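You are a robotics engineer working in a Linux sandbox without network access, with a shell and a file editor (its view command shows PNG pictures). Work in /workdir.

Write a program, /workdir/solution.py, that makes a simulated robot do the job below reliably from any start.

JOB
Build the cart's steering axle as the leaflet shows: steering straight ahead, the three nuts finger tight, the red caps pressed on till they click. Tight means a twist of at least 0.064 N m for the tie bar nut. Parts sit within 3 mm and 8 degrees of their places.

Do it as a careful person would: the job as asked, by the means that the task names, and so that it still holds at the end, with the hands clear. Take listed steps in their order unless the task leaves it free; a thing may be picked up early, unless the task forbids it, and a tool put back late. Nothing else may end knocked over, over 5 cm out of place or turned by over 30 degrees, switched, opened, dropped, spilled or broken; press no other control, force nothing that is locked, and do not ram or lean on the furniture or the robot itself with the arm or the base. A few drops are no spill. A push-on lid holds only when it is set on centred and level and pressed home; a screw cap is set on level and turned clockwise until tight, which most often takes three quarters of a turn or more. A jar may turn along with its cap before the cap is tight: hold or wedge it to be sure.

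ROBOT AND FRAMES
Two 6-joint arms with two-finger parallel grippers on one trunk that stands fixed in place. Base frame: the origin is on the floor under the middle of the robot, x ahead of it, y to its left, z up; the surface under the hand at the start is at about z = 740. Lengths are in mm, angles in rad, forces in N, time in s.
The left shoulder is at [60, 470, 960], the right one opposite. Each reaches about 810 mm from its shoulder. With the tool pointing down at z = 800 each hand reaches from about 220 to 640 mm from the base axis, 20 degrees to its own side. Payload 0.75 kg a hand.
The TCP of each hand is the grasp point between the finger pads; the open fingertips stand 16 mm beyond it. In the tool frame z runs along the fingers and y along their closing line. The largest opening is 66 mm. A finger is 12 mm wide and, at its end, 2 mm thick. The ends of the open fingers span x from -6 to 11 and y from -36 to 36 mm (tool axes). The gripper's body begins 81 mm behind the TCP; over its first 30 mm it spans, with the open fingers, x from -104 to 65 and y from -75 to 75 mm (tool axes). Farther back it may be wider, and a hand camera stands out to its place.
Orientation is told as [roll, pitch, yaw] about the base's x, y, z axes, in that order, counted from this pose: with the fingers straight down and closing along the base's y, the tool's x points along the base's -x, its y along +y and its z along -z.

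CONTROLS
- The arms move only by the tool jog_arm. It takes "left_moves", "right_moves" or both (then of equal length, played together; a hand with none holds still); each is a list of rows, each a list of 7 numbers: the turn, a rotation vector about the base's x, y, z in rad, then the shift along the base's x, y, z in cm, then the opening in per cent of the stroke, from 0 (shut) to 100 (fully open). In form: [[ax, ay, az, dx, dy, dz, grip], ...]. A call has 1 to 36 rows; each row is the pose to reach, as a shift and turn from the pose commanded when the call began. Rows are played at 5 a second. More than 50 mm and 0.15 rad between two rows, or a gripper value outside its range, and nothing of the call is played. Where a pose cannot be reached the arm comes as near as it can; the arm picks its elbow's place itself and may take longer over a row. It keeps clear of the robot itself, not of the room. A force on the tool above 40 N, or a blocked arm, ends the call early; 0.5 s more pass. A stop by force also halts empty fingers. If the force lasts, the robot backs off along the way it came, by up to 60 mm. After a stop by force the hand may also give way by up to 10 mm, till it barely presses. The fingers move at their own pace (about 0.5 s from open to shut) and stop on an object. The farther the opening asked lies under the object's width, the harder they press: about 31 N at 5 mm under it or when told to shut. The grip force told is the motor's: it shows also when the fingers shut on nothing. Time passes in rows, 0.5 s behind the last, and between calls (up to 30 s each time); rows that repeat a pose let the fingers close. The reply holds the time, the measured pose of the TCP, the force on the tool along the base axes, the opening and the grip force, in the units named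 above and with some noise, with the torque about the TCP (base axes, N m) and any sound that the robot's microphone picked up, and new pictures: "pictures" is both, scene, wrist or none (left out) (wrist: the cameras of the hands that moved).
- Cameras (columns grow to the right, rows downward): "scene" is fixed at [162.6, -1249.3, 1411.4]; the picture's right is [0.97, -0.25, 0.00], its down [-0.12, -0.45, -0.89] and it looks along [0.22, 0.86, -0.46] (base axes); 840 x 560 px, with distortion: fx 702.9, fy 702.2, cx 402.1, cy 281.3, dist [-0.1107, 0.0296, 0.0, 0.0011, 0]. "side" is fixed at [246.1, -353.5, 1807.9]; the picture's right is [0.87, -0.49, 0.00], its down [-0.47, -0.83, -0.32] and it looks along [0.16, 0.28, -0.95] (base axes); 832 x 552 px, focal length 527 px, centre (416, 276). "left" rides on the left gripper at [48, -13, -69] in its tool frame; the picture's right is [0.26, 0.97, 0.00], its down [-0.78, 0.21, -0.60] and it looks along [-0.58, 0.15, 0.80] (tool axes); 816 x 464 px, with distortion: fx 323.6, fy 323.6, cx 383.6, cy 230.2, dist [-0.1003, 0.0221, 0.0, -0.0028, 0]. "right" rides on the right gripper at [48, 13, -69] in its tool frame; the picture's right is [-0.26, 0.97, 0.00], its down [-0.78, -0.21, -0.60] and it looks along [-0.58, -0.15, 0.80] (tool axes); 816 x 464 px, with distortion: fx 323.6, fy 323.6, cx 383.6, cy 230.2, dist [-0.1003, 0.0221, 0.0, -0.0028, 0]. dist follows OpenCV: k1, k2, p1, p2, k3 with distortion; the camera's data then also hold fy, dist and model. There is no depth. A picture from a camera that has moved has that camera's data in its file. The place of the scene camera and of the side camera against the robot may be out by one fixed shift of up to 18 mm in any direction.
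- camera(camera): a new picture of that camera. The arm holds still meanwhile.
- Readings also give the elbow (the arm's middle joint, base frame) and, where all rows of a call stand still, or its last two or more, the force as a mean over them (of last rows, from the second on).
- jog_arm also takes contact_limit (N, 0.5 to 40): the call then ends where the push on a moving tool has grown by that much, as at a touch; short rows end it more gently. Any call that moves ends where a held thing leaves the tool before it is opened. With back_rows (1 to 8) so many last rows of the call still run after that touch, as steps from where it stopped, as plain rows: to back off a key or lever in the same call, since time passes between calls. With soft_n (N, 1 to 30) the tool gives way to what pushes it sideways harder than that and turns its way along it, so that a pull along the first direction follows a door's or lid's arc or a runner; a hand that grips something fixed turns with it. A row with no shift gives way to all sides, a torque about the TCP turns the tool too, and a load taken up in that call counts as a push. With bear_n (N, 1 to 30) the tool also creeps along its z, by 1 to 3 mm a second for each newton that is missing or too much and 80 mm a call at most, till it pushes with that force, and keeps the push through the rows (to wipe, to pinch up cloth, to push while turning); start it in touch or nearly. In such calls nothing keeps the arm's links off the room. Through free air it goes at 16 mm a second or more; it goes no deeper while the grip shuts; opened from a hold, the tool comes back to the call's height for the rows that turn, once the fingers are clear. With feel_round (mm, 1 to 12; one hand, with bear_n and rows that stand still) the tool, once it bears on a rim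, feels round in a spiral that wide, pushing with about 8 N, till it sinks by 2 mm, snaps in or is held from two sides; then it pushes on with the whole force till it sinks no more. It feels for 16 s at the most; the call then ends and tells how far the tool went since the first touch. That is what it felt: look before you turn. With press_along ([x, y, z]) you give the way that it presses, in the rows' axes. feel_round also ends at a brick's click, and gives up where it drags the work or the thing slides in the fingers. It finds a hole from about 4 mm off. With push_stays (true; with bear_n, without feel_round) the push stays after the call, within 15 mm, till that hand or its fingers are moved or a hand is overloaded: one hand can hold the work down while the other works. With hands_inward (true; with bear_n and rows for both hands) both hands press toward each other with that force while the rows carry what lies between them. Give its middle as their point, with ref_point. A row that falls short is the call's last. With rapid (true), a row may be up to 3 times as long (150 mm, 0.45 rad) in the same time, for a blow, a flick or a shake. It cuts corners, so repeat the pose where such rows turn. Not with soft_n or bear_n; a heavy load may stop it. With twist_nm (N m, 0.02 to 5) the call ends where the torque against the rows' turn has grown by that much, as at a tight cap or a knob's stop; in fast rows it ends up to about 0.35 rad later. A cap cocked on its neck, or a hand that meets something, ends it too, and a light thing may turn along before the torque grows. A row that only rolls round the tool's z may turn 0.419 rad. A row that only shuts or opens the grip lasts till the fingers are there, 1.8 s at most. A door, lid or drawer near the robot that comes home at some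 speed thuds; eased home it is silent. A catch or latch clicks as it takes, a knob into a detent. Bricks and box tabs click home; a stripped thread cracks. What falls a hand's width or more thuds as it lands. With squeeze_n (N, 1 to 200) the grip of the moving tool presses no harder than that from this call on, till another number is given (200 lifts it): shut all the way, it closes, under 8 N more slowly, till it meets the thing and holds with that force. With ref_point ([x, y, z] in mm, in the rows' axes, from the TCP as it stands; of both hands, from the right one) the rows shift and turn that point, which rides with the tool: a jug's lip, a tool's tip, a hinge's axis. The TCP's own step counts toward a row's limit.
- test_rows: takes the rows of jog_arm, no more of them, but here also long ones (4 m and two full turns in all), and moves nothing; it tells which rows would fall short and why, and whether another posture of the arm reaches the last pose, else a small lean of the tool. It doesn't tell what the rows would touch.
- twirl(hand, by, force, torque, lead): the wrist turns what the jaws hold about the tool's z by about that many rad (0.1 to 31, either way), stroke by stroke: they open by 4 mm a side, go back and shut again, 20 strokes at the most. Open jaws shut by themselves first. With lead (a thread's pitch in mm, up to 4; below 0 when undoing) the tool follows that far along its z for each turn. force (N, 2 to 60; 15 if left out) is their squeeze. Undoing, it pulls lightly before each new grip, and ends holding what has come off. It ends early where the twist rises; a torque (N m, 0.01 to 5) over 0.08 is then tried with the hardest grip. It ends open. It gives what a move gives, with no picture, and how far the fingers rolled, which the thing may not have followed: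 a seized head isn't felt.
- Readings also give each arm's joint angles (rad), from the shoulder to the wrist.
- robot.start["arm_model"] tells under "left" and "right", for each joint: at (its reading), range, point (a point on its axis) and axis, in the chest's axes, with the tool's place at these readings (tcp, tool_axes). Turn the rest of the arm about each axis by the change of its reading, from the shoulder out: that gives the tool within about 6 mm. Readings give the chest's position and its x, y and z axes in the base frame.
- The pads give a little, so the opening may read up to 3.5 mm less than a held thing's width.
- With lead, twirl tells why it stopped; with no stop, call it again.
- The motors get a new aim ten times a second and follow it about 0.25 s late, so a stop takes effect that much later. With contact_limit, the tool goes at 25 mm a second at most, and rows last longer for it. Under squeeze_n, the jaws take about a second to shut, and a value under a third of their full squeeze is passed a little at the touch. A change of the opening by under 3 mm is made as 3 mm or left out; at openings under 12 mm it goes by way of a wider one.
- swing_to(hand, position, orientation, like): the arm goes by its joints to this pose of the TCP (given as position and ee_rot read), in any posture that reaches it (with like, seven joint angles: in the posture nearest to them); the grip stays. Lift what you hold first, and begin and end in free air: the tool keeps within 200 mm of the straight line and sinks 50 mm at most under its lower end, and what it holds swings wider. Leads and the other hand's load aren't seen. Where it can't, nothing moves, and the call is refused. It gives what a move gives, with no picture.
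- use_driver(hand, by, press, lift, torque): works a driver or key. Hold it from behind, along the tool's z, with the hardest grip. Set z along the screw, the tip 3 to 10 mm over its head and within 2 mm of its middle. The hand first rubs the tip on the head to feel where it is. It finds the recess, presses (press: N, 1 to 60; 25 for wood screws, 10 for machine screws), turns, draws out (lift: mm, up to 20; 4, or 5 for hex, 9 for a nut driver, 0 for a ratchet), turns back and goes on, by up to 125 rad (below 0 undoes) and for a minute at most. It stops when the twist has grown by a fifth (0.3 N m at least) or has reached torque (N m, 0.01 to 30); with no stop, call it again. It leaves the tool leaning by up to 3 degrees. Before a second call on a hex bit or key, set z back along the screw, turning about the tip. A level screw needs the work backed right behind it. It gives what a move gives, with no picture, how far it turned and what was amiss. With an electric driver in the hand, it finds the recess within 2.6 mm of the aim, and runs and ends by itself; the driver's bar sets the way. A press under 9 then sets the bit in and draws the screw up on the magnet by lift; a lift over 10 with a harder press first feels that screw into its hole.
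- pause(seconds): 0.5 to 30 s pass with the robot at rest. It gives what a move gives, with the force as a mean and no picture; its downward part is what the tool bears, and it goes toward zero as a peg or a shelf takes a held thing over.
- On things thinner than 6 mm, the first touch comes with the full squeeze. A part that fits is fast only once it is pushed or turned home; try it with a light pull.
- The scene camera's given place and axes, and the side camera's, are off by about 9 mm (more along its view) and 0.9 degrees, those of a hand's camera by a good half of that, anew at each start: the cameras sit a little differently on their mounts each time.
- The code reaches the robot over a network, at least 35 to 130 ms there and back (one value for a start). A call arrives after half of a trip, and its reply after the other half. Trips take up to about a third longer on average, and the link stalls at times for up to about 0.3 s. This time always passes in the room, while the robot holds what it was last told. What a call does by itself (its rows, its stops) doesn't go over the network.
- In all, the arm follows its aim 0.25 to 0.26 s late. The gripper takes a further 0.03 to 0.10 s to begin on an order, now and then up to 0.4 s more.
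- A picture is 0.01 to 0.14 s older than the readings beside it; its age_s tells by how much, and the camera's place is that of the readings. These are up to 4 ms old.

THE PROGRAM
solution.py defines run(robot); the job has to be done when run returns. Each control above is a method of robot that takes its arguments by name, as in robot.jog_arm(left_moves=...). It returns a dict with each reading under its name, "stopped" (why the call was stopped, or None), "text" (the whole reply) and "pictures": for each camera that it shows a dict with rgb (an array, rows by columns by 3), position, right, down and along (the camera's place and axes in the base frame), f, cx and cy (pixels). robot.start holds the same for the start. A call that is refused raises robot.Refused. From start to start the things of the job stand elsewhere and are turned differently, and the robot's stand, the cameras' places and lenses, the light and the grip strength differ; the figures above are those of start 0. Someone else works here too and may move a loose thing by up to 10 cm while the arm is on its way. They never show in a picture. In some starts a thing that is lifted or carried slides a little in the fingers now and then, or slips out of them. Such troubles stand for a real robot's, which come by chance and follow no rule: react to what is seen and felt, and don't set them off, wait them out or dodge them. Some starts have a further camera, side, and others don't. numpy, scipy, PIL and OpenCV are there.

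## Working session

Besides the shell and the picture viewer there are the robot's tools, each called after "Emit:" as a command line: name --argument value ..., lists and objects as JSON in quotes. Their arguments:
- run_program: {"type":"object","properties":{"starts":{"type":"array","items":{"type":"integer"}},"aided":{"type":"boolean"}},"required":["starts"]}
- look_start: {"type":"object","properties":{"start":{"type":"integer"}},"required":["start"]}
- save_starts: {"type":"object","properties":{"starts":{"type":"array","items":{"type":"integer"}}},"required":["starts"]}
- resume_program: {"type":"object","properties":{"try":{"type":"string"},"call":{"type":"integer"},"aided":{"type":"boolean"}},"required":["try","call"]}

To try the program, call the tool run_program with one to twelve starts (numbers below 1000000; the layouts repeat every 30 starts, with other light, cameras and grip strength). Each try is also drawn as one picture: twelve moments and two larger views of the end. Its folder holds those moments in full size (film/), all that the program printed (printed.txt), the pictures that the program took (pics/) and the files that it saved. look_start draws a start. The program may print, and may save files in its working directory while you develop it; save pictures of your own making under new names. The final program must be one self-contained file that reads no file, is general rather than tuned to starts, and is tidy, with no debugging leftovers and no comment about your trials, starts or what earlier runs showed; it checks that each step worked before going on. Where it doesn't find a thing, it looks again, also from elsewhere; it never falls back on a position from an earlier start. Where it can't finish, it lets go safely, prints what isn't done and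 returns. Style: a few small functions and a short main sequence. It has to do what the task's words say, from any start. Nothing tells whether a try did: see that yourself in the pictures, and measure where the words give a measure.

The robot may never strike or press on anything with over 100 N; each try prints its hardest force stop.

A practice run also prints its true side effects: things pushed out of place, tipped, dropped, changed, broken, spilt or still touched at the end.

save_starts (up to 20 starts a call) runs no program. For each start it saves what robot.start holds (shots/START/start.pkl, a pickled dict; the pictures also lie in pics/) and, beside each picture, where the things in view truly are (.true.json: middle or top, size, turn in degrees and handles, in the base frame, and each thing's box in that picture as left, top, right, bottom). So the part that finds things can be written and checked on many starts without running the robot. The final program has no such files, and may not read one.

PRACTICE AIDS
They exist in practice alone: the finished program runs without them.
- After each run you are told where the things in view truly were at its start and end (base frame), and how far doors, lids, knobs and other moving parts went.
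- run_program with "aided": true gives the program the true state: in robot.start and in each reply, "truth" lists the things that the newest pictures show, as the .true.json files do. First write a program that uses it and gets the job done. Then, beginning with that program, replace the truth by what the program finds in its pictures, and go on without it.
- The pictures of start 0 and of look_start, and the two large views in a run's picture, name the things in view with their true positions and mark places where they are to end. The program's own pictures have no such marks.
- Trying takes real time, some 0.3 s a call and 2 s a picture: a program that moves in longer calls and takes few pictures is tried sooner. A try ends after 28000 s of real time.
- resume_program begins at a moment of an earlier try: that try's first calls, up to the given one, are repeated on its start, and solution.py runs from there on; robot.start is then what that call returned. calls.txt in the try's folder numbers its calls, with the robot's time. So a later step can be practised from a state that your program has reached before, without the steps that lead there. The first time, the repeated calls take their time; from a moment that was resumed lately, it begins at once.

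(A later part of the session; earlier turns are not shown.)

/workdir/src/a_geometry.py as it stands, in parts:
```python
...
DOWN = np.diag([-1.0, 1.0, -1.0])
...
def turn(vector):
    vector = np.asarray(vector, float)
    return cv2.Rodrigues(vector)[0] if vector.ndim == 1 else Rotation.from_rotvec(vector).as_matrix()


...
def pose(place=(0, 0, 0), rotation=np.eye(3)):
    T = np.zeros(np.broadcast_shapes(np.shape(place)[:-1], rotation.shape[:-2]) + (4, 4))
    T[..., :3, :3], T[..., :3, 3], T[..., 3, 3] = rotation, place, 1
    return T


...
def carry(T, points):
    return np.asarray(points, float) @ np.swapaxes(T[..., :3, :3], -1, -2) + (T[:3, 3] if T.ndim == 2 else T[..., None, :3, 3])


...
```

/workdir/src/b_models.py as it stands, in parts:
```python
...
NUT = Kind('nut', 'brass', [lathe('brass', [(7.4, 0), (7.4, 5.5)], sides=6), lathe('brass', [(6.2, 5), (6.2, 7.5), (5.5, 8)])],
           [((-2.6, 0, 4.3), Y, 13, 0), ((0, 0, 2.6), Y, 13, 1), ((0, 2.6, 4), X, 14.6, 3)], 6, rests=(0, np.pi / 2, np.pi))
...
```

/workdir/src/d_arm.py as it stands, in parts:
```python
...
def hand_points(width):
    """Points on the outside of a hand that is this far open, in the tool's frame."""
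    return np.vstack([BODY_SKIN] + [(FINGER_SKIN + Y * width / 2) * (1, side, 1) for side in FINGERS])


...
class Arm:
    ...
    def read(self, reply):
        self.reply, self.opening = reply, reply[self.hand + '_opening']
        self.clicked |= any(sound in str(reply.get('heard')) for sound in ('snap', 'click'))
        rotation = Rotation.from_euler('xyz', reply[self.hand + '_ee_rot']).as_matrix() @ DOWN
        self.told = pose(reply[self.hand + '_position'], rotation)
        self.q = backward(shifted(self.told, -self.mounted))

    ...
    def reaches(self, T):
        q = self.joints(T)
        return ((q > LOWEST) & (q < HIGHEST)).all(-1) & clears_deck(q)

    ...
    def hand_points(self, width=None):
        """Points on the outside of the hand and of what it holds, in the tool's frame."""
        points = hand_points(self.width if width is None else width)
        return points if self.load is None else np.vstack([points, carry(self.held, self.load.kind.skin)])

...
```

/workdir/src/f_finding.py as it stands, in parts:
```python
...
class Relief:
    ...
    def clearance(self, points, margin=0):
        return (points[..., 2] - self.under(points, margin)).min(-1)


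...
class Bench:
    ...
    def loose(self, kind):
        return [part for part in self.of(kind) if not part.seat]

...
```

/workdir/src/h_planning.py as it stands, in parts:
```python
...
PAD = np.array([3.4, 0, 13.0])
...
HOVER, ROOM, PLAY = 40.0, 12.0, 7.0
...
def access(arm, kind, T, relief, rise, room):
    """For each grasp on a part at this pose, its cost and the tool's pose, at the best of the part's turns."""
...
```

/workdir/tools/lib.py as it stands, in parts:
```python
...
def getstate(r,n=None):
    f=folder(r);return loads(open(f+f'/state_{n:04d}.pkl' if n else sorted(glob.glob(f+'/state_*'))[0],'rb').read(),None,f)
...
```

```bash
cd /workdir && cat src/f_finding.py
```

```text
# ---------------------------------------------------------------- finding the parts

class Part:
    def __init__(self, kind, T):
        self.kind, self.pose, self.seat, self.fast = kind, T, None, False

    @property
    def middle(self):
        return carry(self.pose, self.kind.middle)

    @property
    def tilt(self):
        return angle_between(self.pose[:3, 2], Z)


def disc(radius):
    return cv2.getStructuringElement(cv2.MORPH_ELLIPSE, (2 * max(1, round(radius)) + 1,) * 2)


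class Relief:
    """The height of a scene over a grid."""
    CELL, CORNER, SHAPE = 1.5, np.array([-260.0, -760.0]), (500, 1014)

    def __init__(self, scene, base=None):
        self.heights = np.full(self.SHAPE, TABLE_TOP, 'f4') if base is None else base.heights.copy()
        self.grown = {0: self.heights}
        for solids, T in scene:
            for solid in solids:
                cells = self.cells(carry(T, solid.corners))
                region = tuple(slice(low, high + 1) for low, high in zip(cells.min(1), cells.max(1)))
                ground = np.mgrid[region].reshape(2, -1).T * self.CELL + self.CORNER
                eye = np.r_[ground.mean(0), 1e5]
                rays = unit(np.c_[ground, np.zeros(len(ground))] - eye)
                tops = eye[2] + rays[:, 2] * cast(eye, rays, [([solid], T)])[0]
                self.heights[region] = np.maximum(self.heights[region], tops.reshape(self.heights[region].shape))

    def cells(self, points):
        cells = ((points[..., :2] - self.CORNER) / self.CELL).round().astype(int)
        return np.moveaxis(cells.clip(0, np.array(self.SHAPE) - 1), -1, 0)

    def under(self, points, margin=0):
        """The greatest height within a margin of each point."""
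        if margin not in self.grown:
            self.grown[margin] = cv2.dilate(self.heights, disc(margin / self.CELL))
        return self.grown[margin][tuple(self.cells(points))]

    def clearance(self, points, margin=0):
        return (points[..., 2] - self.under(points, margin)).min(-1)


JIG_RELIEF = Relief([(JIG[1:], np.eye(4))])
SCREEN = np.mgrid[-1.5:1.6:0.024, -0.8:0.8:0.024].transpose(1, 2, 0)


class Patch:
    """The piece of a picture round a place, as evidence for colours: 1 for, -1 against, 0 if explained or hidden."""
    SIZE = 101

    def __init__(self, view, middle, radius, scene):
        self.eye, self.distance, self.scale = view.eye, norm(middle - view.eye), (self.SIZE - 1) / 2 / radius
        self.axes = righting(view.eye - middle)
        grid = (np.mgrid[:self.SIZE, :self.SIZE].reshape(2, -1).T - self.SIZE // 2) / self.scale
        points = middle + grid @ self.axes[:2]
        far, met = cast(view.eye, unit(points - view.eye), scene + view.fingers)
        self.far, self.met = (a.reshape(self.SIZE, -1) for a in (far, met))
        pixels = view.pixels(points).reshape(self.SIZE, -1, 2)
        self.inside = view.inside(pixels) & (norm(view.flat(points), axis=1) < 1.8).reshape(self.SIZE, -1)
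        self.stretch = norm(points - view.eye, axis=1).reshape(self.SIZE, -1) / self.distance
        self.channels, self.images, self.wood = view.colours(pixels), {}, np.isin(self.met, list(WOOD_COLOURS))
        around = self.channels[:, self.wood & self.inside & (self.channels[0] > 50)]
        self.hue = np.median(around / around[0], 1) if around.shape[1] > 1000 else None

    def judged(self, colour):
        """The channels as a colour's test needs them: evened for glare and shade on the wood round about, which it may resemble."""
        if self.hue is None or colour not in WOOD_HUES:
            return self.channels
        channels = self.channels * (WOOD_HUES[colour] / self.hue).clip(0.8, 1.35)[:, None, None]
        mirrored = (colour in ('white', 'rim')) & ndimage.binary_erosion(self.wood, iterations=3)
        return channels * np.where(mirrored, (90 / channels[0].clip(20)).clip(1), 1)

    def evidence(self, colour):
        if colour not in self.images:
            image = TESTS[colour](*self.judged(colour)).clip(-1, 1)
            alike = np.isin(self.met, [colour, 'paper', 'hand', 'mirror', ''] + LOOKALIKES.get(colour, []))
            image = np.where(cv2.dilate(alike.astype('u1'), disc(1.5 * self.scale)), image.clip(None, 0), image)
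            closed = cv2.morphologyEx((image > 0).astype('u1'), cv2.MORPH_CLOSE, disc(self.scale * (6 if colour == 'brass' else 1)))
            image = np.where(ndimage.binary_fill_holes(closed), image.clip(0.7), image)
            self.images[colour] = cv2.GaussianBlur(image.astype('f4'), (0, 0), 0.8)
        return self.images[colour]

    def project(self, points):
        """The cells that points fall on, and whether they can be seen."""
        local = (points - self.eye) @ self.axes.T
        cells = (local[..., :2] * (self.distance * self.scale / (-local[..., 2:]).clip(1)) + self.SIZE / 2).astype(int)
        within = ((cells >= 0) & (cells < self.SIZE)).all(-1)
        cells = tuple(np.moveaxis(cells.clip(0, self.SIZE - 1), -1, 0))
        return cells, within & self.inside[cells] & (self.far[cells] > self.stretch[cells] * -local[..., 2] - 8)

    def vote(self, colour, points, areas):
        """The evidence over the area that each set of surface patches covers, and that area."""
        cells, seen = self.project(points)
        covered = (areas @ self.axes[2]).clip(0)
        if colour in ('white', 'rim'):
            covered *= (unit(areas)[..., 2] * 2 + (0.7 if colour == 'white' else -0.3)).clip(0, 1)
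        return (self.evidence(colour)[cells] * seen * covered).sum(-1), (covered * np.where(seen, 1, 0.3)).sum(-1)


def agreement(kind, poses, patches):
    """For each pose, the area over which the pictures agree with a part's colours less that where they do not, and its area."""
    total = np.zeros((2, len(poses)))
    for colour, points, areas in kind.marks:
        points, areas = carry(poses, points), areas @ np.swapaxes(poses[:, :3, :3], 1, 2)
        total += np.sum([patch.vote(colour, points, areas) for patch in patches], 0)
    return total


def posed(kind, middles, rotations):
    return pose(middles - rotations @ kind.middle, rotations)


def rested(kind, poses, relief):
    return shifted(poses, -relief.clearance(carry(poses, kind.skin))[..., None] * Z)


def search(kind, guess, spread, tilts, patches, relief):
    """The pose near a guessed middle, at rest with about one of these tilts, that agrees best with the pictures."""
    random, count = np.random.default_rng(0), 500 if kind.turns > 1 else 2500
    first, last = random.uniform(-np.pi, np.pi, (2, count)) * (0.07 if kind is LEAFLET else 1)
    rotations = Rotation.from_euler('ZYZ', np.c_[first, random.choice(tilts, count), last]).as_matrix()
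    poses = rested(kind, posed(kind, guess + random.normal(0, spread / 2, (count, 3)), rotations), relief)
    shift, angle, free = spread / 3, 0.35, Z if len(tilts) == 1 else 1
    for _ in range(9):
        overlap, area = agreement(kind, poses, patches)
        afloat = abs(relief.clearance(carry(poses, kind.skin)))
        best = poses[np.argsort(0.025 * afloat.clip(0, 8) * area.mean() - overlap)[:20]]
        shift, angle, children = shift * 0.7, angle * 0.72, best[(random.random(200) ** 2 * 20).astype(int)]
        middles = carry(children, [kind.middle])[:, 0] + random.normal(0, shift, (200, 3)) * (1, 1, 0.5)
        children = posed(kind, middles, turn(random.normal(0, angle, (200, 3)) * free) @ children[:, :3, :3])
        floating = 0 if len(tilts) == 1 else 80
        poses = np.concatenate([best, children[:floating], rested(kind, children[floating:], relief)])
    return best[0]


def fit_edges(bodies, views, scene, spread, reaches):
    """Fits the values that place some bodies to their edges. Gives the values and the share of the edges that fits."""
    values = np.zeros(len(spread))
    for reach in reaches:
        placed = bodies(values)
        edges = [(view, rank, view.edges(*body, scene + placed, reach)) for view in views for rank, body in enumerate(placed)]

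        def misses(values):
            placed = bodies(values)
            return np.concatenate([view.misses(found, placed[rank][1]) for view, rank, found in edges])
        values = solve(misses, values, 0, np.maximum(spread, 1e-4), max(reach / 3, 0.6), 5)[0]
    return values, np.exp(-misses(values) ** 2).sum() / max(sum(len(found[0]) for *_, found in edges), 12)


def refine(kind, T, views, scene, spread, reaches, frame=None):
    """Fits a part's pose, free by a spread of shifts and turns in a frame. Gives it and the share of its edges that fits."""
    frame = pose(carry(T, kind.middle)) if frame is None else frame
    own = inverse(frame) @ T
    change, share = fit_edges(lambda six: [(kind.solids, frame @ nudge(six) @ own)], views, scene, spread, reaches)
    return frame @ nudge(change) @ own, share


def flipped(kind, T):
    return T @ pose(Z * kind.height, turn(X * np.pi))


def hollowness(T, views):
    """How much darker the middle of a cap's lower face looks than its rim, in the views that show that face."""
    values = []
    for view in views:
        if unit(T[:3, 3] - view.eye) @ T[:3, 2] > 0.25:
            rings = np.array([np.c_[circle(0, 0, radius), np.zeros(32)] for radius in (4.5, 8.6)])
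            inner, outer = view.colours(view.pixels(carry(T, rings)))[0]
            values.append(1 - np.percentile(inner, 25) / max(np.median(outer), 1))
    return values


def shows_nylon(T, views):
    """Whether a nut's top face has a ring that is greener than the brass inside and outside of it."""
    offsets, best = np.mgrid[-1.5:1.6:0.3, -1.5:1.6:0.3, 0:1].reshape(3, -1, 1).transpose(1, 2, 0), 0
    rings = np.vstack([np.c_[circle(0, 0, radius, 24), np.full(24, NUT.height)] + offsets for radius in (2.9, 4.3, 5.6)])
    for view in views:
        if unit(view.eye - T[:3, 3]) @ T[:3, 2] > 0.45:
            colours = view.sample(view.rgb, view.pixels(carry(T, rings))) * view.balance() + 3
            inner, ring, outer = np.split(colours[..., 1] / colours[..., 0], 3)
            best = max(best, np.median(ring - np.maximum(inner, outer), 1).max())
    return best > 0.033


def right_way_round(kind, T, views):
    """Settles which end of a round part is which."""
    other = flipped(kind, T)
    if kind is CAP:
        votes = [value - 0.2 for value in hollowness(T, views)] + [0.2 - value for value in hollowness(other, views)]
        return T if sum(votes) >= 0 else other
    return other if kind.even and T[2, 2] < 0 else T


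def squared(kind, T):
    """The same pose of a round part with its y axis level, or of the tie bar with its ends as they are fitted."""
    if kind is TIE_BAR:
        return T @ pose(rotation=turn(Z * np.pi * (T[0, 0] < 0)))
    return T @ pose(rotation=turn(Z * np.arctan2(T[2, 1], T[2, 0] + 1e-6))) if kind.turns > 6 else T


def propped(kind, T, relief):
    """Whether there is something that a part at this pose could lean on."""
    points = carry(T, kind.skin)
    return relief.under(points, 3).max() - relief.under(points).min() > 2 and kind is not TIE_BAR


def locate(kind, guess, spread, views, scene, relief):
    """A part's pose near a guessed middle, how well it agrees with the pictures (up to 1) and how much of them it explains."""
    patches, found = [Patch(view, guess, kind.radius + 1.5 * spread, scene) for view in views], []
    for tilts in kind.rests + [kind.slants]:
        level = len(tilts) == 1
        T = search(kind, guess, spread, tilts, patches, relief)
        spreads = [3, 3, 0.4, 0, 0, 0.3] if level else [3, 3, 1.5] + [3 / kind.radius] * 3
        T, share = refine(kind, T, views, scene, spreads, (5, 3, 2) if kind.turns > 1 else (12, 6, 3, 2))
        overlap, area = agreement(kind, T[None], patches)[:, 0]
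        merit = max(overlap, 0) * (share + 0.3) * (1.1 if level else 1)
        if kind is NUT and T[2, 2] > 0.7:
            merit *= 2 if shows_nylon(T, views) else 0.5
        if level or propped(kind, T, relief):
            found.append((T, max(overlap / max(area, 1), 2 * share - 1 if kind is WASHER else -1), merit))
        if found[0][1] < -0.3:
            break
    T, score, merit = max(found, key=lambda entry: entry[2])
    if kind is NUT:
        spot = carry(T, kind.middle) + np.mgrid[-4:5, -4:5, 0:1].T[0]
        score = min(score, 25 * np.mean([np.median(view.sample(view.glitter, view.pixels(spot))) for view in views]) - 0.6)
    return squared(kind, right_way_round(kind, T, views)), score, merit


def sightings(colour, height, views, scene):
    """The places, most telling first, where the pictures show a colour that the scene does not explain."""
    heat = np.zeros(np.array(Relief.SHAPE) // 4 + 1)
    flat = np.mgrid[-1.5:1.6:0.008, -0.8:0.8:0.008].transpose(1, 2, 0)
    for view in views:
        pixels = view.distort(flat)
        margins = TESTS[colour](*view.colours(pixels))
        if colour == 'brass':
            margins *= view.sample(view.glitter, pixels) > 0.055
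        shown = flat[(margins > 0.3) & view.inside(pixels)]
        rays = view.rays(shown)
        far, keep = cast(view.eye, rays, scene + view.fingers)[0], True
        for aside in circle(0, 0, 0.01, 4):
            keep &= np.isin(cast(view.eye, view.rays(shown + aside), scene + view.fingers)[1], ['board', 'table']) & (far < 480)
        points = view.eye + rays[keep] * (far[keep] + height / rays[keep, 2])[:, None]
        own = np.zeros_like(heat)
        np.add.at(own, tuple(JIG_RELIEF.cells(points) // 4), (far[keep] * 0.008) ** 2)
        heat += np.sqrt(ndimage.gaussian_filter(own, 4 if colour == 'black' else 1.2))
    peaks = np.argwhere((heat == ndimage.maximum_filter(heat, 5)) & (heat > 1))
    places = (peaks[np.argsort(-heat[tuple(peaks.T)])] * 4 + 1.5) * Relief.CELL + Relief.CORNER
    places = places[(places[:, 0] > TABLE_EDGE + 4) & (places[:, 0] < 330) & (abs(places[:, 1] + 40) < 600)]
    return np.c_[places, JIG_RELIEF.under(places) + height]


def best_views(views, place, scene, count):
    """The nearest views that show a place, from different sides."""
    around = place + 6 * Z + 10 * np.array([Z, X, -X, Y, -Y])
    left, chosen = [view for view in views if view.shows(around, scene).sum() >= 4], []
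    while left and len(chosen) < count:
        chosen.append(min(left, key=lambda view: norm(view.eye - place) + sum(
            300 * max(0, 0.5 - angle_between(view.eye - place, other.eye - place)) for other in chosen)))
        left.remove(chosen[-1])
    return chosen


class Bench:
    """The jig and the parts that have been found."""
    WANTED = [(TIE_BAR, 1), (YOKE, 1), (LEFT_KNUCKLE, 1), (RIGHT_KNUCKLE, 1), (DRAWBAR_PIN, 1), (CAP, 3), (SPACER, 3),
              (WASHER, 3), (COLLAR, 3), (NUT, 3)]

    def __init__(self, arms):
        self.arms, self.views, self.beam, self.lost = arms, [], Part(BEAM, np.eye(4)), np.zeros(3)
        self.parts, self.avoided, self.misfits = [Part(LEAFLET, pose((205, -80, 0)))], [], 0

    def of(self, kind):
        return [part for part in self.parts if part.kind is kind]

    @property
    def tied(self):
        return any(bar.seat for bar in self.of(TIE_BAR))

    def loose(self, kind):
        return [part for part in self.of(kind) if not part.seat]

    def occupant(self, kind, seat):
        return next((part for part in self.of(kind) if part.seat and norm(part.pose[:3, 3] - seat.pose[:3, 3]) < 20), None)

    def nearest_arm(self, place):
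        return min(self.arms, key=lambda arm: norm(place - arm.shoulder) + 25 * arm.parked)

    def strike_off(self, part):
        self.parts = [other for other in self.parts if other is not part]
        self.lost = part.middle * (1, 1, 0)

    def scene(self, *without):
        left_out = [*without] + [arm.load for arm in self.arms]
        return [(JIG, np.eye(4))] + [(part.kind.solids, part.pose) for part in self.parts if part not in left_out]

    def relief(self, *without):
        return Relief(self.scene(*without)[1:], JIG_RELIEF)

    def ground(self, *without):
        """The relief on which loose parts lie, under the axle as well as beside it."""
        return self.relief(*without, *[part for part in self.parts if part.seat])

    def covers(self, part, margin):
        """Whether the axle hangs over a part on the board, so that lifting the part would hook it."""
        axle = Relief([(other.kind.solids, other.pose) for other in self.parts if other.seat])
        return part.middle[2] < BEAM_TOP and axle.under(carry(part.pose, part.kind.skin), margin).max() > BEAM_TOP + 9

    def missing(self):
        return [kind for kind, count in self.WANTED if len(self.of(kind)) < count]

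    def swing(self, link, angle):
        """Notes a link's angle, and with that the places of what rides on it or is tied to it."""
        fitted = [part for part in self.parts if part.seat]
        for part in fitted:
            if part is link or (self.tied and link.kind in LINKS and part.kind in LINKS):
                play = 0 if part is link else 0.02
                part.pose = pose(part.pose[:3, 3], turn(Z * np.clip(yaw_of(part.pose), angle - play, angle + play)))
        for part in fitted:
            part.pose = pose(part.seat.pose[:3, 3], part.pose[:3, :3])

    @contextlib.contextmanager
    def swung(self, link, angle):
        """Supposes for a while that a link stands at an angle."""
        poses = [part.pose for part in self.parts]
        self.swing(link, angle)
        yield
        for part, T in zip(self.parts, poses):
            part.pose = T

    def likeliest_angle(self, view, link, sweep):
        """The angle of a link, within a sweep of the last known, at which the axle looks most like a picture."""
        moving = [part for part in self.parts if part.seat and (link in (part, part.seat.host) or self.tied and part.kind not in (COLLAR, CAP))]
        pixels = view.distort(SCREEN)
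        shown, channels = view.inside(pixels), view.colours(pixels)
        rays = view.rays(SCREEN[shown])
        free = np.isinf(cast(view.eye, rays, view.fingers)[0])
        evidence = {colour: TESTS[colour](*channels)[shown][free].clip(-1, 1) for colour in ('black', 'brass', 'blue')}
        evidence |= dict.fromkeys([*WOODS, 'stand', 'white', 'red'], -evidence['black'])
        behind, ground = cast(view.eye, rays[free], [(JIG, np.eye(4))] + [(part.kind.solids, part.pose) for part in self.parts if part not in moving])

        def likeness(angle):
            with self.swung(link, angle):
                far, met = cast(view.eye, rays[free], [(part.kind.solids, part.pose) for part in moving])
            met = np.where(far < behind, met, ground)
            return sum(values[met == colour].sum() for colour, values in evidence.items()) - 40 * abs(angle - now)
        now, count = yaw_of(link.pose), round(sweep / 0.05)
        rough = max(now + 0.05 * np.arange(-count, count + 1), key=likeness)
        return max(rough + np.array([-0.017, 0, 0.017]), key=likeness)

    def track(self, view, host, sweep=0.15):
        """Measures how a host has swung, if it is a link. Gives the shift by which this view sees the whole axle displaced."""
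        if host.kind in LINKS:
            self.swing(host, self.likeliest_angle(view, host, sweep))
        angle = yaw_of(host.pose)

        def bodies(values):
            self.swing(host, angle + values[3])
            return [(part.kind.solids, shifted(part.pose, values[:3])) for part in [self.beam] + self.parts if part.seat or part is self.beam]
        scene = [(JIG[:1], np.eye(4))] + [(part.kind.solids, part.pose) for part in self.parts if not part.seat]
        values, share = fit_edges(bodies, [view], scene, [1, 1, 0.5, 0.05], (10, 5, 3, 2) if host.kind in LINKS else (5, 3, 2))
        self.swing(host, angle + values[3])
        self.misfits = self.misfits + 1 if share < 0.2 else 0
        if self.misfits > 7:
            raise Stuck('the axle no longer stands as it was built')
        say('track', host.kind.name, round(share, 2), values[:3], round(np.degrees(angle + values[3]), 1))  # dev
        event('track', host.kind, shifted(host.pose, values[:3]), [view], self.parts, self.parts.index(host) if host in self.parts else -1)  # dev
        return values[:3]

    def sight(self, view, seat):
        """A seat's place as a view shows it: by the whole axle, and then by the seat's own stud if it has one."""
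        shift = self.track(view, seat.host)
        if seat.on_stud:
            scene = [(JIG, pose(shift))] + [([solid for solid in part.kind.solids if solid is not STUD], shifted(part.pose, shift * bool(part.seat)))
                                            for part in self.parts]
            own, share = fit_edges(lambda by: [([STUD], shifted(seat.host.pose, shift + by))], [view], scene, [1.2, 1.2, 0.3], (7, 4, 2.5))
            say('stud', own, round(share, 2))  # dev
            event('stud', seat.host.kind, shifted(seat.host.pose, shift + own), [view], self.parts, self.parts.index(seat.host))  # dev
            shift = shift + own
        return seat.pose[:3, 3] + shift

    def identify(self, kinds, place, spread, views):
        """The part of one of these kinds that the views show best at a place, and how well they agree with it."""
        scene, relief = self.scene(), self.ground()
        views = best_views(views, place, scene, 3)
        if len(views) < 2:
            return None, -1
        T, score, _, kind = max(((*locate(kind, place, spread, views, scene, relief), kind) for kind in kinds), key=lambda entry: entry[2])
        say('identify', kind.name, place[:2].round(), carry(T, kind.middle).round(), round(score, 2), round(np.degrees(angle_between(T[:3, 2], Z))))  # dev
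        part = Part(kind, T)
        return part, -1 if part.middle[0] < TABLE_EDGE + 5 or Relief(scene[1:2]).under(part.middle, 24) > TABLE_TOP else score

    def admit(self, part):
        new = (part.kind in self.missing() and all(norm(part.middle - other.middle) > 10 for other in self.parts)
               and all(norm(part.middle - place) > 25 for place in self.avoided))
        self.parts += [part] * new
        return new

    def find(self, kind, views):
        """Looks in these views for the missing parts of a kind and admits those that are plain. Gives the doubtful ones, the best first."""
        doubtful, spread = [], 40 if kind.turns == 1 else 30 if kind is DRAWBAR_PIN else 12
        places = [(np.add(place, kind.middle), 6) for place in {TIE_BAR: BAR_RESTS[:1], WASHER: PEGS}.get(kind, [])]
        if kind in self.missing():
            places += [(place, spread) for place in sightings(kind.colour, 30 if kind is DRAWBAR_PIN else 5, views, self.scene())[:8]]
        for place, spread in places:
            if kind in self.missing():
                rivals = [rival for rival in self.missing() if rival is kind or (rival.colour == kind.colour and spread > 6)]
                part, score = self.identify(rivals, place, spread, views)
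                if score > 0.45:
                    self.admit(part)
                elif score > 0.1:
                    doubtful.append((score, part))
        return [part for _, part in sorted(doubtful, key=lambda entry: -entry[0])]

    def find_leaflet(self):
        guess, scene = LEAFLET.middle + (240, -30, 0), self.scene()[:1]
        views = [best_views(self.views, np.array([225.0, y, 10.0]), scene, 2) for y in (-300, -150, 0, 150, 250)]
        patches = [Patch(view, guess * (1, 1, 0) - 70 * X, 400, scene) for view in dict.fromkeys(sum(views, []))]
        self.of(LEAFLET)[0].pose = search(LEAFLET, guess, 130, [0], patches, Relief([]))
```

```bash
cd /workdir && python3 - <<'E'
import sys,cv2,numpy as np,glob
sys.path.insert(0,'tools')
print(open('tools/pics.py').read())
E
python3 tools/pics.py 029_start70 1003 1005 1007 1009 1015 1066 1072 2>&1 | tail -1; ls runs/029_start70/film | head -20
```

```text
"""pics.py RUN call... : the program's pictures at these calls (upright), tiled"""
exec(open('/workdir/tools/lib.py').read())
f=folder(sys.argv[1]);picfile(f,0,'left');a=[x for x in sys.argv[2:]]
calls=[]
for x in a:
    if '-' in x: lo,hi=map(int,x.split('-'));calls+=[c for c in sorted(_PF[f]) if lo<=c<=hi]
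    else: calls.append(int(x))
ims=[]
for c in calls:
    im=cv2.imread(_PF[f][c])[::-1,::-1].copy();im=(255*(im/255.)**.75).astype('u1')
    if len(calls)>6: im=cv2.resize(im,None,fx=.68,fy=.68,interpolation=cv2.INTER_AREA)
    cv2.putText(im,str(c),(4,16),0,.6,(0,0,255),2);ims.append(im)
tile(ims)

KeyError: 1015
00_0s.png
01_54s.png
02_115s.png
03_243s.png
04_379s.png
05_590s.png
06_958s.png
07_1180s.png
08_1453s.png
09_1791s.png
10_2209s.png
11_2657s.png
```

```bash
cd /workdir && python3 tools/pics.py 029_start70 1003-1009 1063-1075 2>&1 | tail -1
```

```text
(no output)
```

View /workdir/v/a.png

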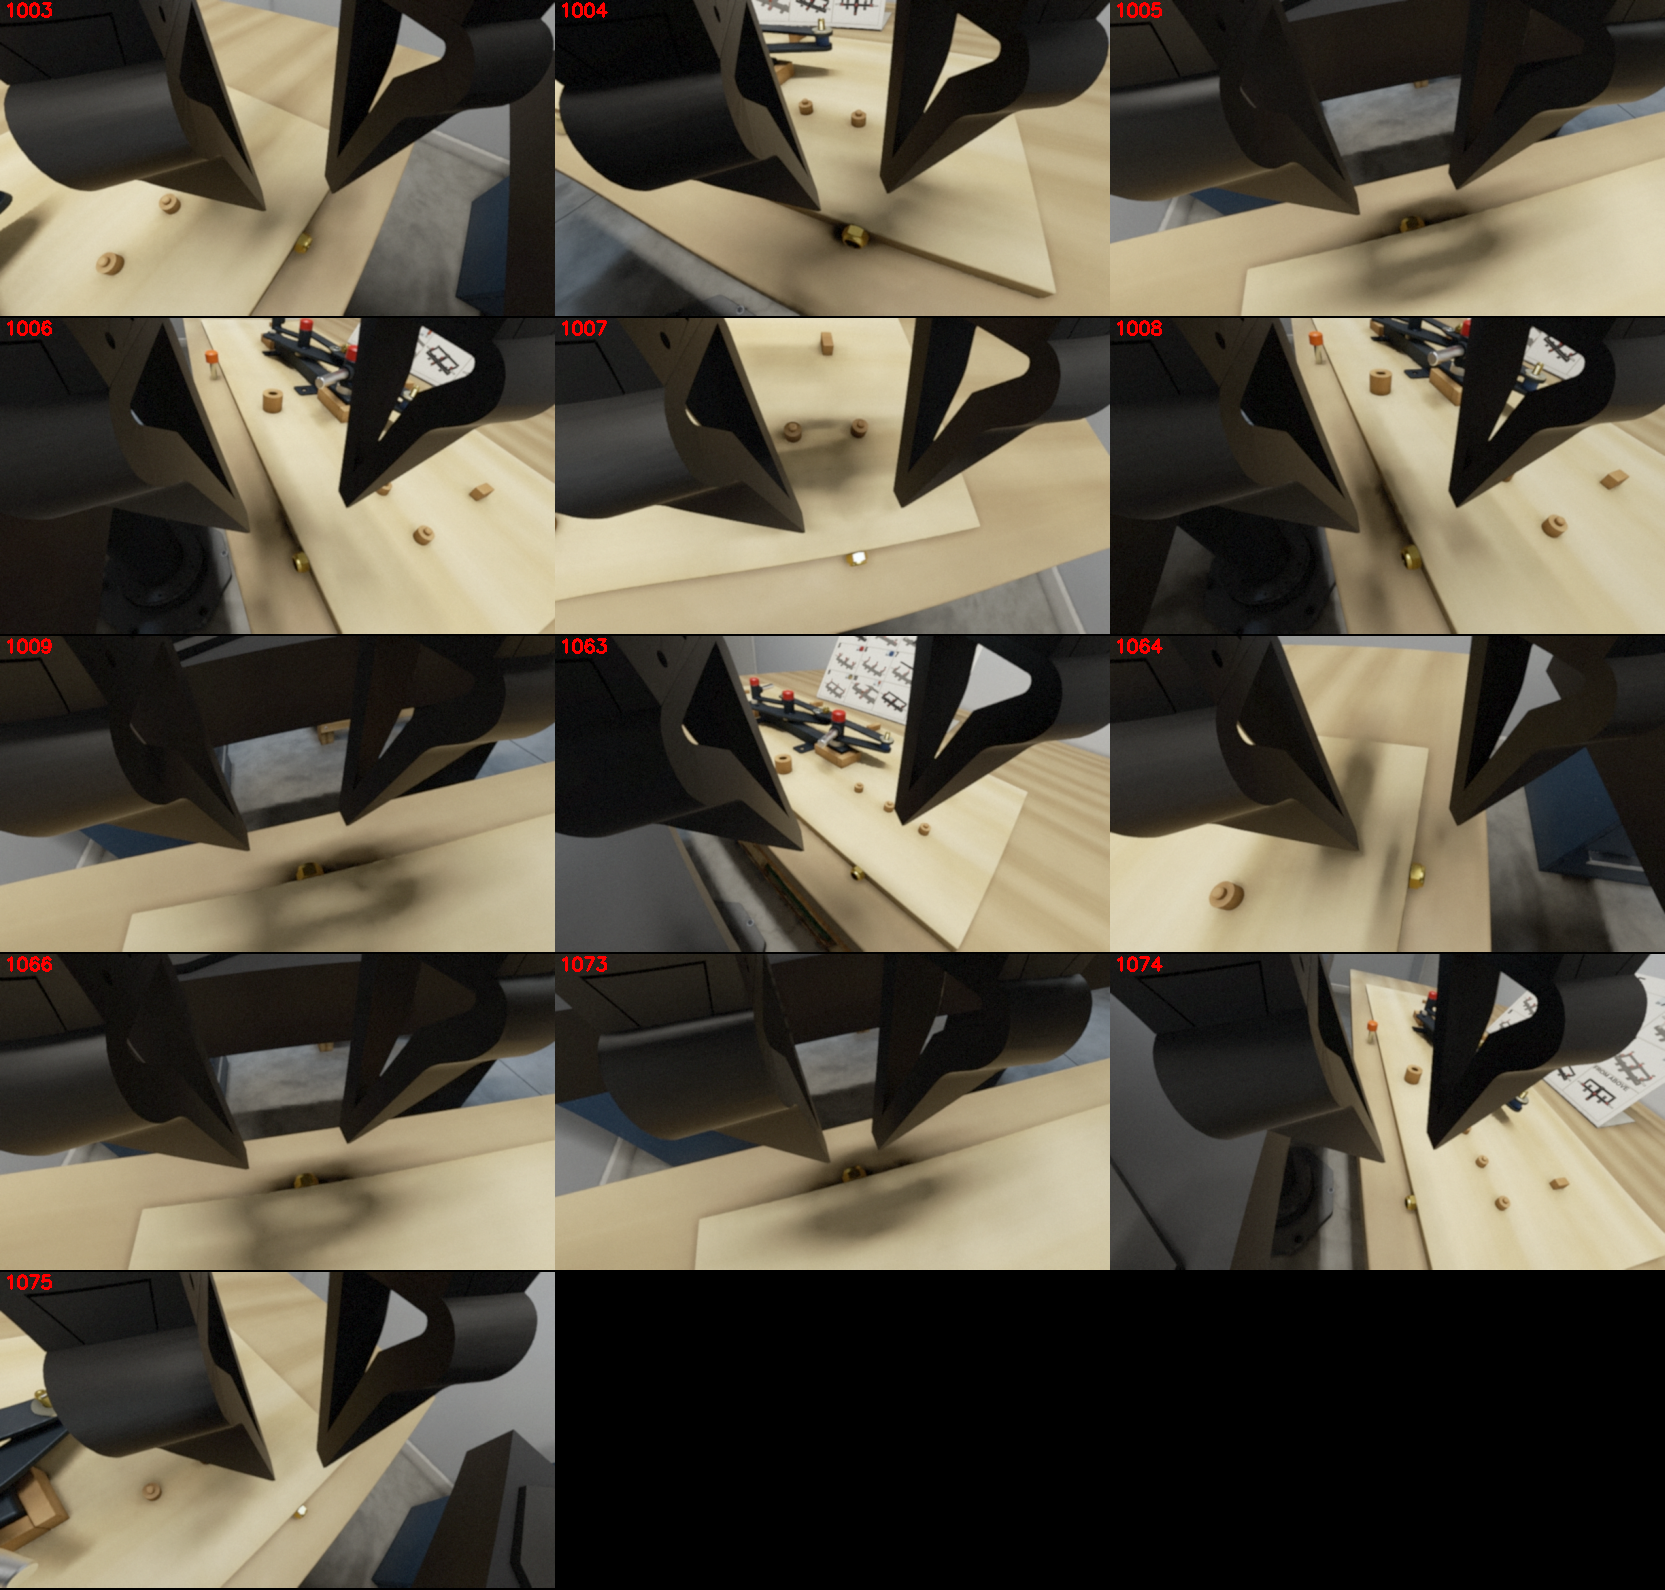

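```bash
cd /workdir && cat tools/lib.py | head -60; ls runs/029_start70/state_* | tail -12 | xargs -n1 basename | tr '\n' ' '; cat tools/plan.py
```

```text
import glob,pickle,sys,time,os
for _f in sorted(glob.glob('/workdir/src/*.py')): exec(compile(open(_f).read(),_f,'exec'))
np.set_printoptions(precision=2,suppress=True,linewidth=200)
def draw(v,Es,s=1,gamma=.6):
    im=cv2.resize((255*(v.rgb[...,::-1]/255.)**gamma).astype('uint8'),None,fx=s,fy=s,interpolation=cv2.INTER_CUBIC)
    for (own,n,pl,f),T in Es:
      for a,b,k in zip(v.pixels(carry(T,own)),v.distort(pl),f):
        a=tuple(((a+.5)*s-.5).round().astype(int))
        if k: cv2.line(im,a,tuple(((b+.5)*s-.5).round().astype(int)),(0,0,255))
        cv2.circle(im,a,0 if s<3 else 1,(0,255,0) if k else (255,0,255),-1)
    return im[::-1,::-1].copy()
def tile(ims,path='/workdir/v/a.png',width=1700):
    rows=[[]]
    for i in ims:
        if rows[-1] and sum(a.shape[1] for a in rows[-1])+i.shape[1]>width: rows.append([])
        rows[-1].append(i)
    W=max(sum(i.shape[1] for i in r) for r in rows);out=[]
    for r in rows:
        H=max(i.shape[0] for i in r);a=np.hstack([np.pad(i,((0,H-len(i)),(0,0),(0,0))) for i in r]);out.append(np.pad(a,((0,2),(0,W-a.shape[1]),(0,0))))
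    cv2.imwrite(path,np.vstack(out))
def dataset(run,hand,tags=('view',)):
    d=pickle.load(open(f'/workdir/runs/{run}/log.pkl','rb'))
    class R: start={**d['log'][0],'arm_model':d['model']}
    arm=Arm(R,hand);V=[]
    for e in d['log']:
        if e['hand']==hand and e['tag'] in tags and 'img' in e:
            arm.read({**e,'pictures':{hand:{**e['cam'],'rgb':cv2.imread(f'/workdir/runs/{run}/'+e['img'])[...,::-1]}}});V.append(arm.look())
    return arm,V
RUNS=['006_start0','007_start13','007_start22','007_start34','007_start47']
import json
def truth(n):
    th={}
    for f in sorted(glob.glob(f'/workdir/shots/{n%30}/pics/*.true.json')):
        for t in json.load(open(f))['things']: th[t['name'],tuple(t['centre'])]=t
    o=np.array([t['centre'] for t in th.values() if t['name']=='steering tie bar'][0])-[151,0,16]
    return [{**t,'p':np.array(t['centre'])-o} for t in th.values()]
def calibrated(run):
    E=pickle.load(open('/workdir/v/errs.pkl','rb'));out=[]
    for hand in('left','right'):
        arm,V=dataset(run,hand);arm.errors=E[run,hand]
        for v in V: arm.place_view(v)
        out+=V
    return out
def sees(v,p,m=15): return bool(v.inside(v.pixels(p),m)) and np.isinf(cast(v.eye,unit(p+np.array([[0,0,0],[12,0,0],[-12,0,0],[0,12,0],[0,-12,0]])-v.eye),v.fingers)[0]).all()
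def crop(v,p,r=20,n=120):
    u=v.pixels(p);k=r*323/carry(inverse(v.camera),p)[2]/n*2
    M=np.array([[-k,0,u[0]+k*n/2],[0,-k,u[1]+k*n/2]])
    return cv2.warpAffine((v.rgb*v.balance()).clip(0,255).astype('uint8')[...,::-1],M,(n,n),flags=cv2.INTER_CUBIC|cv2.WARP_INVERSE_MAP)
def sweep(V,P,n=12,q=50):
    mid=P.reshape(-1,3).mean(0);st=[]
    for v in sorted(V,key=lambda v:norm(v.eye-mid)):
        u=v.pixels(P);ok=v.inside(u)&(norm(v.flat(P),axis=-1)<1.8)
        if ok.mean()<.15: continue
        s=P[::4,::4];free=np.isinf(cast(v.eye,unit(s.reshape(-1,3)-v.eye),v.fingers)[0]).reshape(s.shape[:2])
        ok&=cv2.resize(cv2.erode(free.astype('uint8'),np.ones((3,3))),P.shape[1::-1],interpolation=0)>0
        if ok.mean()<.15: continue
        st.append(np.where(ok[...,None],v.sample(v.rgb,u)*v.balance(),np.nan).astype('f4'))
        if len(st)>=n: break
    st=np.sort(np.array(st),0);k=(np.isfinite(st).sum(0,keepdims=True)-1).clip(0)*q//100
    return np.nan_to_num(np.take_along_axis(st,k,0)[0]).clip(0,255).astype('uint8')[...,::-1].copy()
state_0857.pkl state_0898.pkl state_0927.pkl state_0963.pkl state_1005.pkl state_1016.pkl state_1024.pkl state_1026.pkl state_1061.pkl state_1073.pkl state_1079.pkl state_1115.pkl """plan.py STATE...: plays the whole job on the planner alone"""
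exec(open('/workdir/tools/lib.py').read())
out=[]
def approach(bench,part,seat): return feasible(plan_carry(bench,part,seat),part)
def pick_up(bench,part,plan):
    plan.arm.load,plan.arm.held=part,inverse(plan.tool)@part.pose;out.append('%s:%s%.1f(%d/%d)%s'%(part.kind.name.split()[-1][:4],plan.arm.hand[0],plan.cost,np.degrees(angle_between(plan.tool[:3,2],-Z)),np.degrees(angle_between(plan.release[:3,2],-Z)),'' if plan.final else '~'))
def set_down(bench,arm,goal,width):
    p=arm.load;ax=goal[:3,2];R=righting(ax)@goal[:3,:3] if ax[2]>.6 else righting(np.r_[0,0,1.])@turn(unit(np.cross(ax,ax*(1,1,0))+1e-9)*angle_between(ax,ax*(1,1,0)))@goal[:3,:3]
    p.pose=squared(p.kind,rested(p.kind,posed(p.kind,carry(goal,p.kind.middle),R),bench.relief()));arm.load=None
def put(bench,plan,seat):
    p=plan.arm.load;p.pose,p.seat=plan.goal,seat;plan.arm.load=None
def stands_at(bench,link,angle,tol):
    if abs(yaw_of(link.pose)-angle)<tol: return True
    for _ in range(3):
        plan,held,aim=plan_swing(bench,link,angle);feasible(plan,link);out.append('steer-%s:%s%.1f>%d'%(held.kind.name[0],plan.arm.hand[0],plan.cost,np.degrees(aim)))
        bench.swing(held,aim)
        if abs(aim-angle)<.2: break
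    for l in links(bench) if bench.tied else []: l.pose=pose(l.pose[:3,3],turn(Z*angle))
    bench.swing(link,angle);return False
_fit=fit
def fit(bench,kind,seat,method=None): return _fit(bench,kind,seat,put)
def press_home(bench,cap): pass
def tighten(bench,nut,angle):
    p=plan_touch(bench,carry(nut.seat.host.pose,(LEVER,0,NUT_HOME)));out.append('turn:%.2f'%p.cost)
def take_hold(bench,part,plan): out.append('haul:%.1f'%plan.cost)
def let_go(*a): pass
def look_at(*a,**k): pass
def observe(*a): pass
def look_closely(*a): pass
def passes_bar(*a): return True
def examine(*a): pass
def seek(bench,kind): raise Stuck('missing '+kind.name)
Arm.slide=Arm.trim=lambda *a,**k:None
mark=lambda *a:None
say=lambda *a:out.append(' '.join(map(str,a)))
_print=print
for f in sys.argv[1:]:
    b=loads(open(f,'rb').read());out.clear();t=time.time();print=lambda s:out.append('!!'+s[17:])
    for step,words in STEPS[max(1,b.rank):]:
        try: step(b)
        except Stuck as e: out.append('STUCK '+str(e));break
    _print(f,'%.0fs'%(time.time()-t),' '.join(out),'\n',flush=True)
```

```bash
cd /workdir && cat > /tmp/n1.py <<'E'
exec(open('/workdir/tools/lib.py').read())
b=getstate('029_start70',855)
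n=b.loose(NUT)[0];print(n.middle,n.pose[:3,:3].round(2))
relief=b.relief()
for k in (NUT,NUT.rough):
  for arm in b.arms[:1]:
    c,t=access(arm,k,n.pose,relief,HOVER,ROOM)
    for g in range(len(c)):
        ok=np.isfinite(c[g])
        if ok.any():
            j=c[g].argmin();print(g,k.grips[g][0],k.grips[g][1],ok.sum(),c[g][j].round(2),'pad',carry(t[g,j],PAD)-n.middle,'z',t[g,j][:3,2],'x',t[g,j][:3,0],'y',t[g,j][:3,1])
# hand made
arm=b.arms[0]
for yaw in (0,np.pi):
  for lean in np.arange(-4,5)*np.pi/24:
    R=turn(Y*lean)@turn(Z*yaw)@DOWN
    row=[]
    for dx in (0,-2,-4,-6):
        T=pose(n.middle+(dx,0,1.5)-R@PAD,R)
        row.append((int(arm.reaches(T[None])[0]),round(float(relief.clearance(carry(T,hand_points(26.6)),1.5)),1)))
    print(round(yaw),round(np.degrees(lean)),row)
E
python3 /tmp/n1.py
```

```text
[-139.13 -317.48   -5.4 ] [[ 0.01  0.03 -1.  ]
 [-0.43 -0.9  -0.03]
 [-0.9   0.43 -0.  ]]
0 -30 [(0, -3.3), (0, -3.3), (0, 3.5), (0, 3.5)]
0 -22 [(0, -4.1), (0, -4.1), (0, 4.0), (0, 4.0)]
0 -15 [(0, -4.8), (0, -4.8), (0, 4.5), (0, 4.5)]
0 -7 [(0, -5.5), (0, -5.5), (0, 4.2), (0, 5.0)]
0 0 [(1, -6.2), (1, -6.2), (1, -0.6), (1, 5.3)]
0 7 [(1, -6.9), (1, -6.1), (1, -1.5), (1, 2.0)]
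0 15 [(1, -7.5), (1, -6.8), (1, -2.5), (1, 0.7)]
0 22 [(1, -8.0), (1, -6.7), (1, -3.6), (1, -0.6)]
0 30 [(1, -8.5), (1, -4.6), (1, -4.6), (1, -2.0)]
3 -30 [(0, -5.1), (0, -3.4), (0, 3.5), (0, 3.5)]
3 -22 [(0, -5.5), (0, -4.1), (0, 4.0), (0, 4.0)]
3 -15 [(0, -6.0), (0, -4.8), (0, 4.5), (0, 4.5)]
3 -7 [(0, -5.5), (0, -5.5), (0, 5.1), (0, 5.1)]
3 0 [(1, -6.2), (1, -6.2), (1, 5.3), (1, 5.3)]
3 7 [(1, -6.9), (1, -6.0), (1, 1.6), (1, 5.0)]
3 15 [(0, -7.5), (0, -5.8), (0, 0.6), (0, 4.5)]
3 22 [(0, -8.0), (0, -6.3), (0, -3.0), (0, 0.3)]
3 30 [(0, -8.5), (0, -4.3), (0, -3.9), (0, -1.7)]
```

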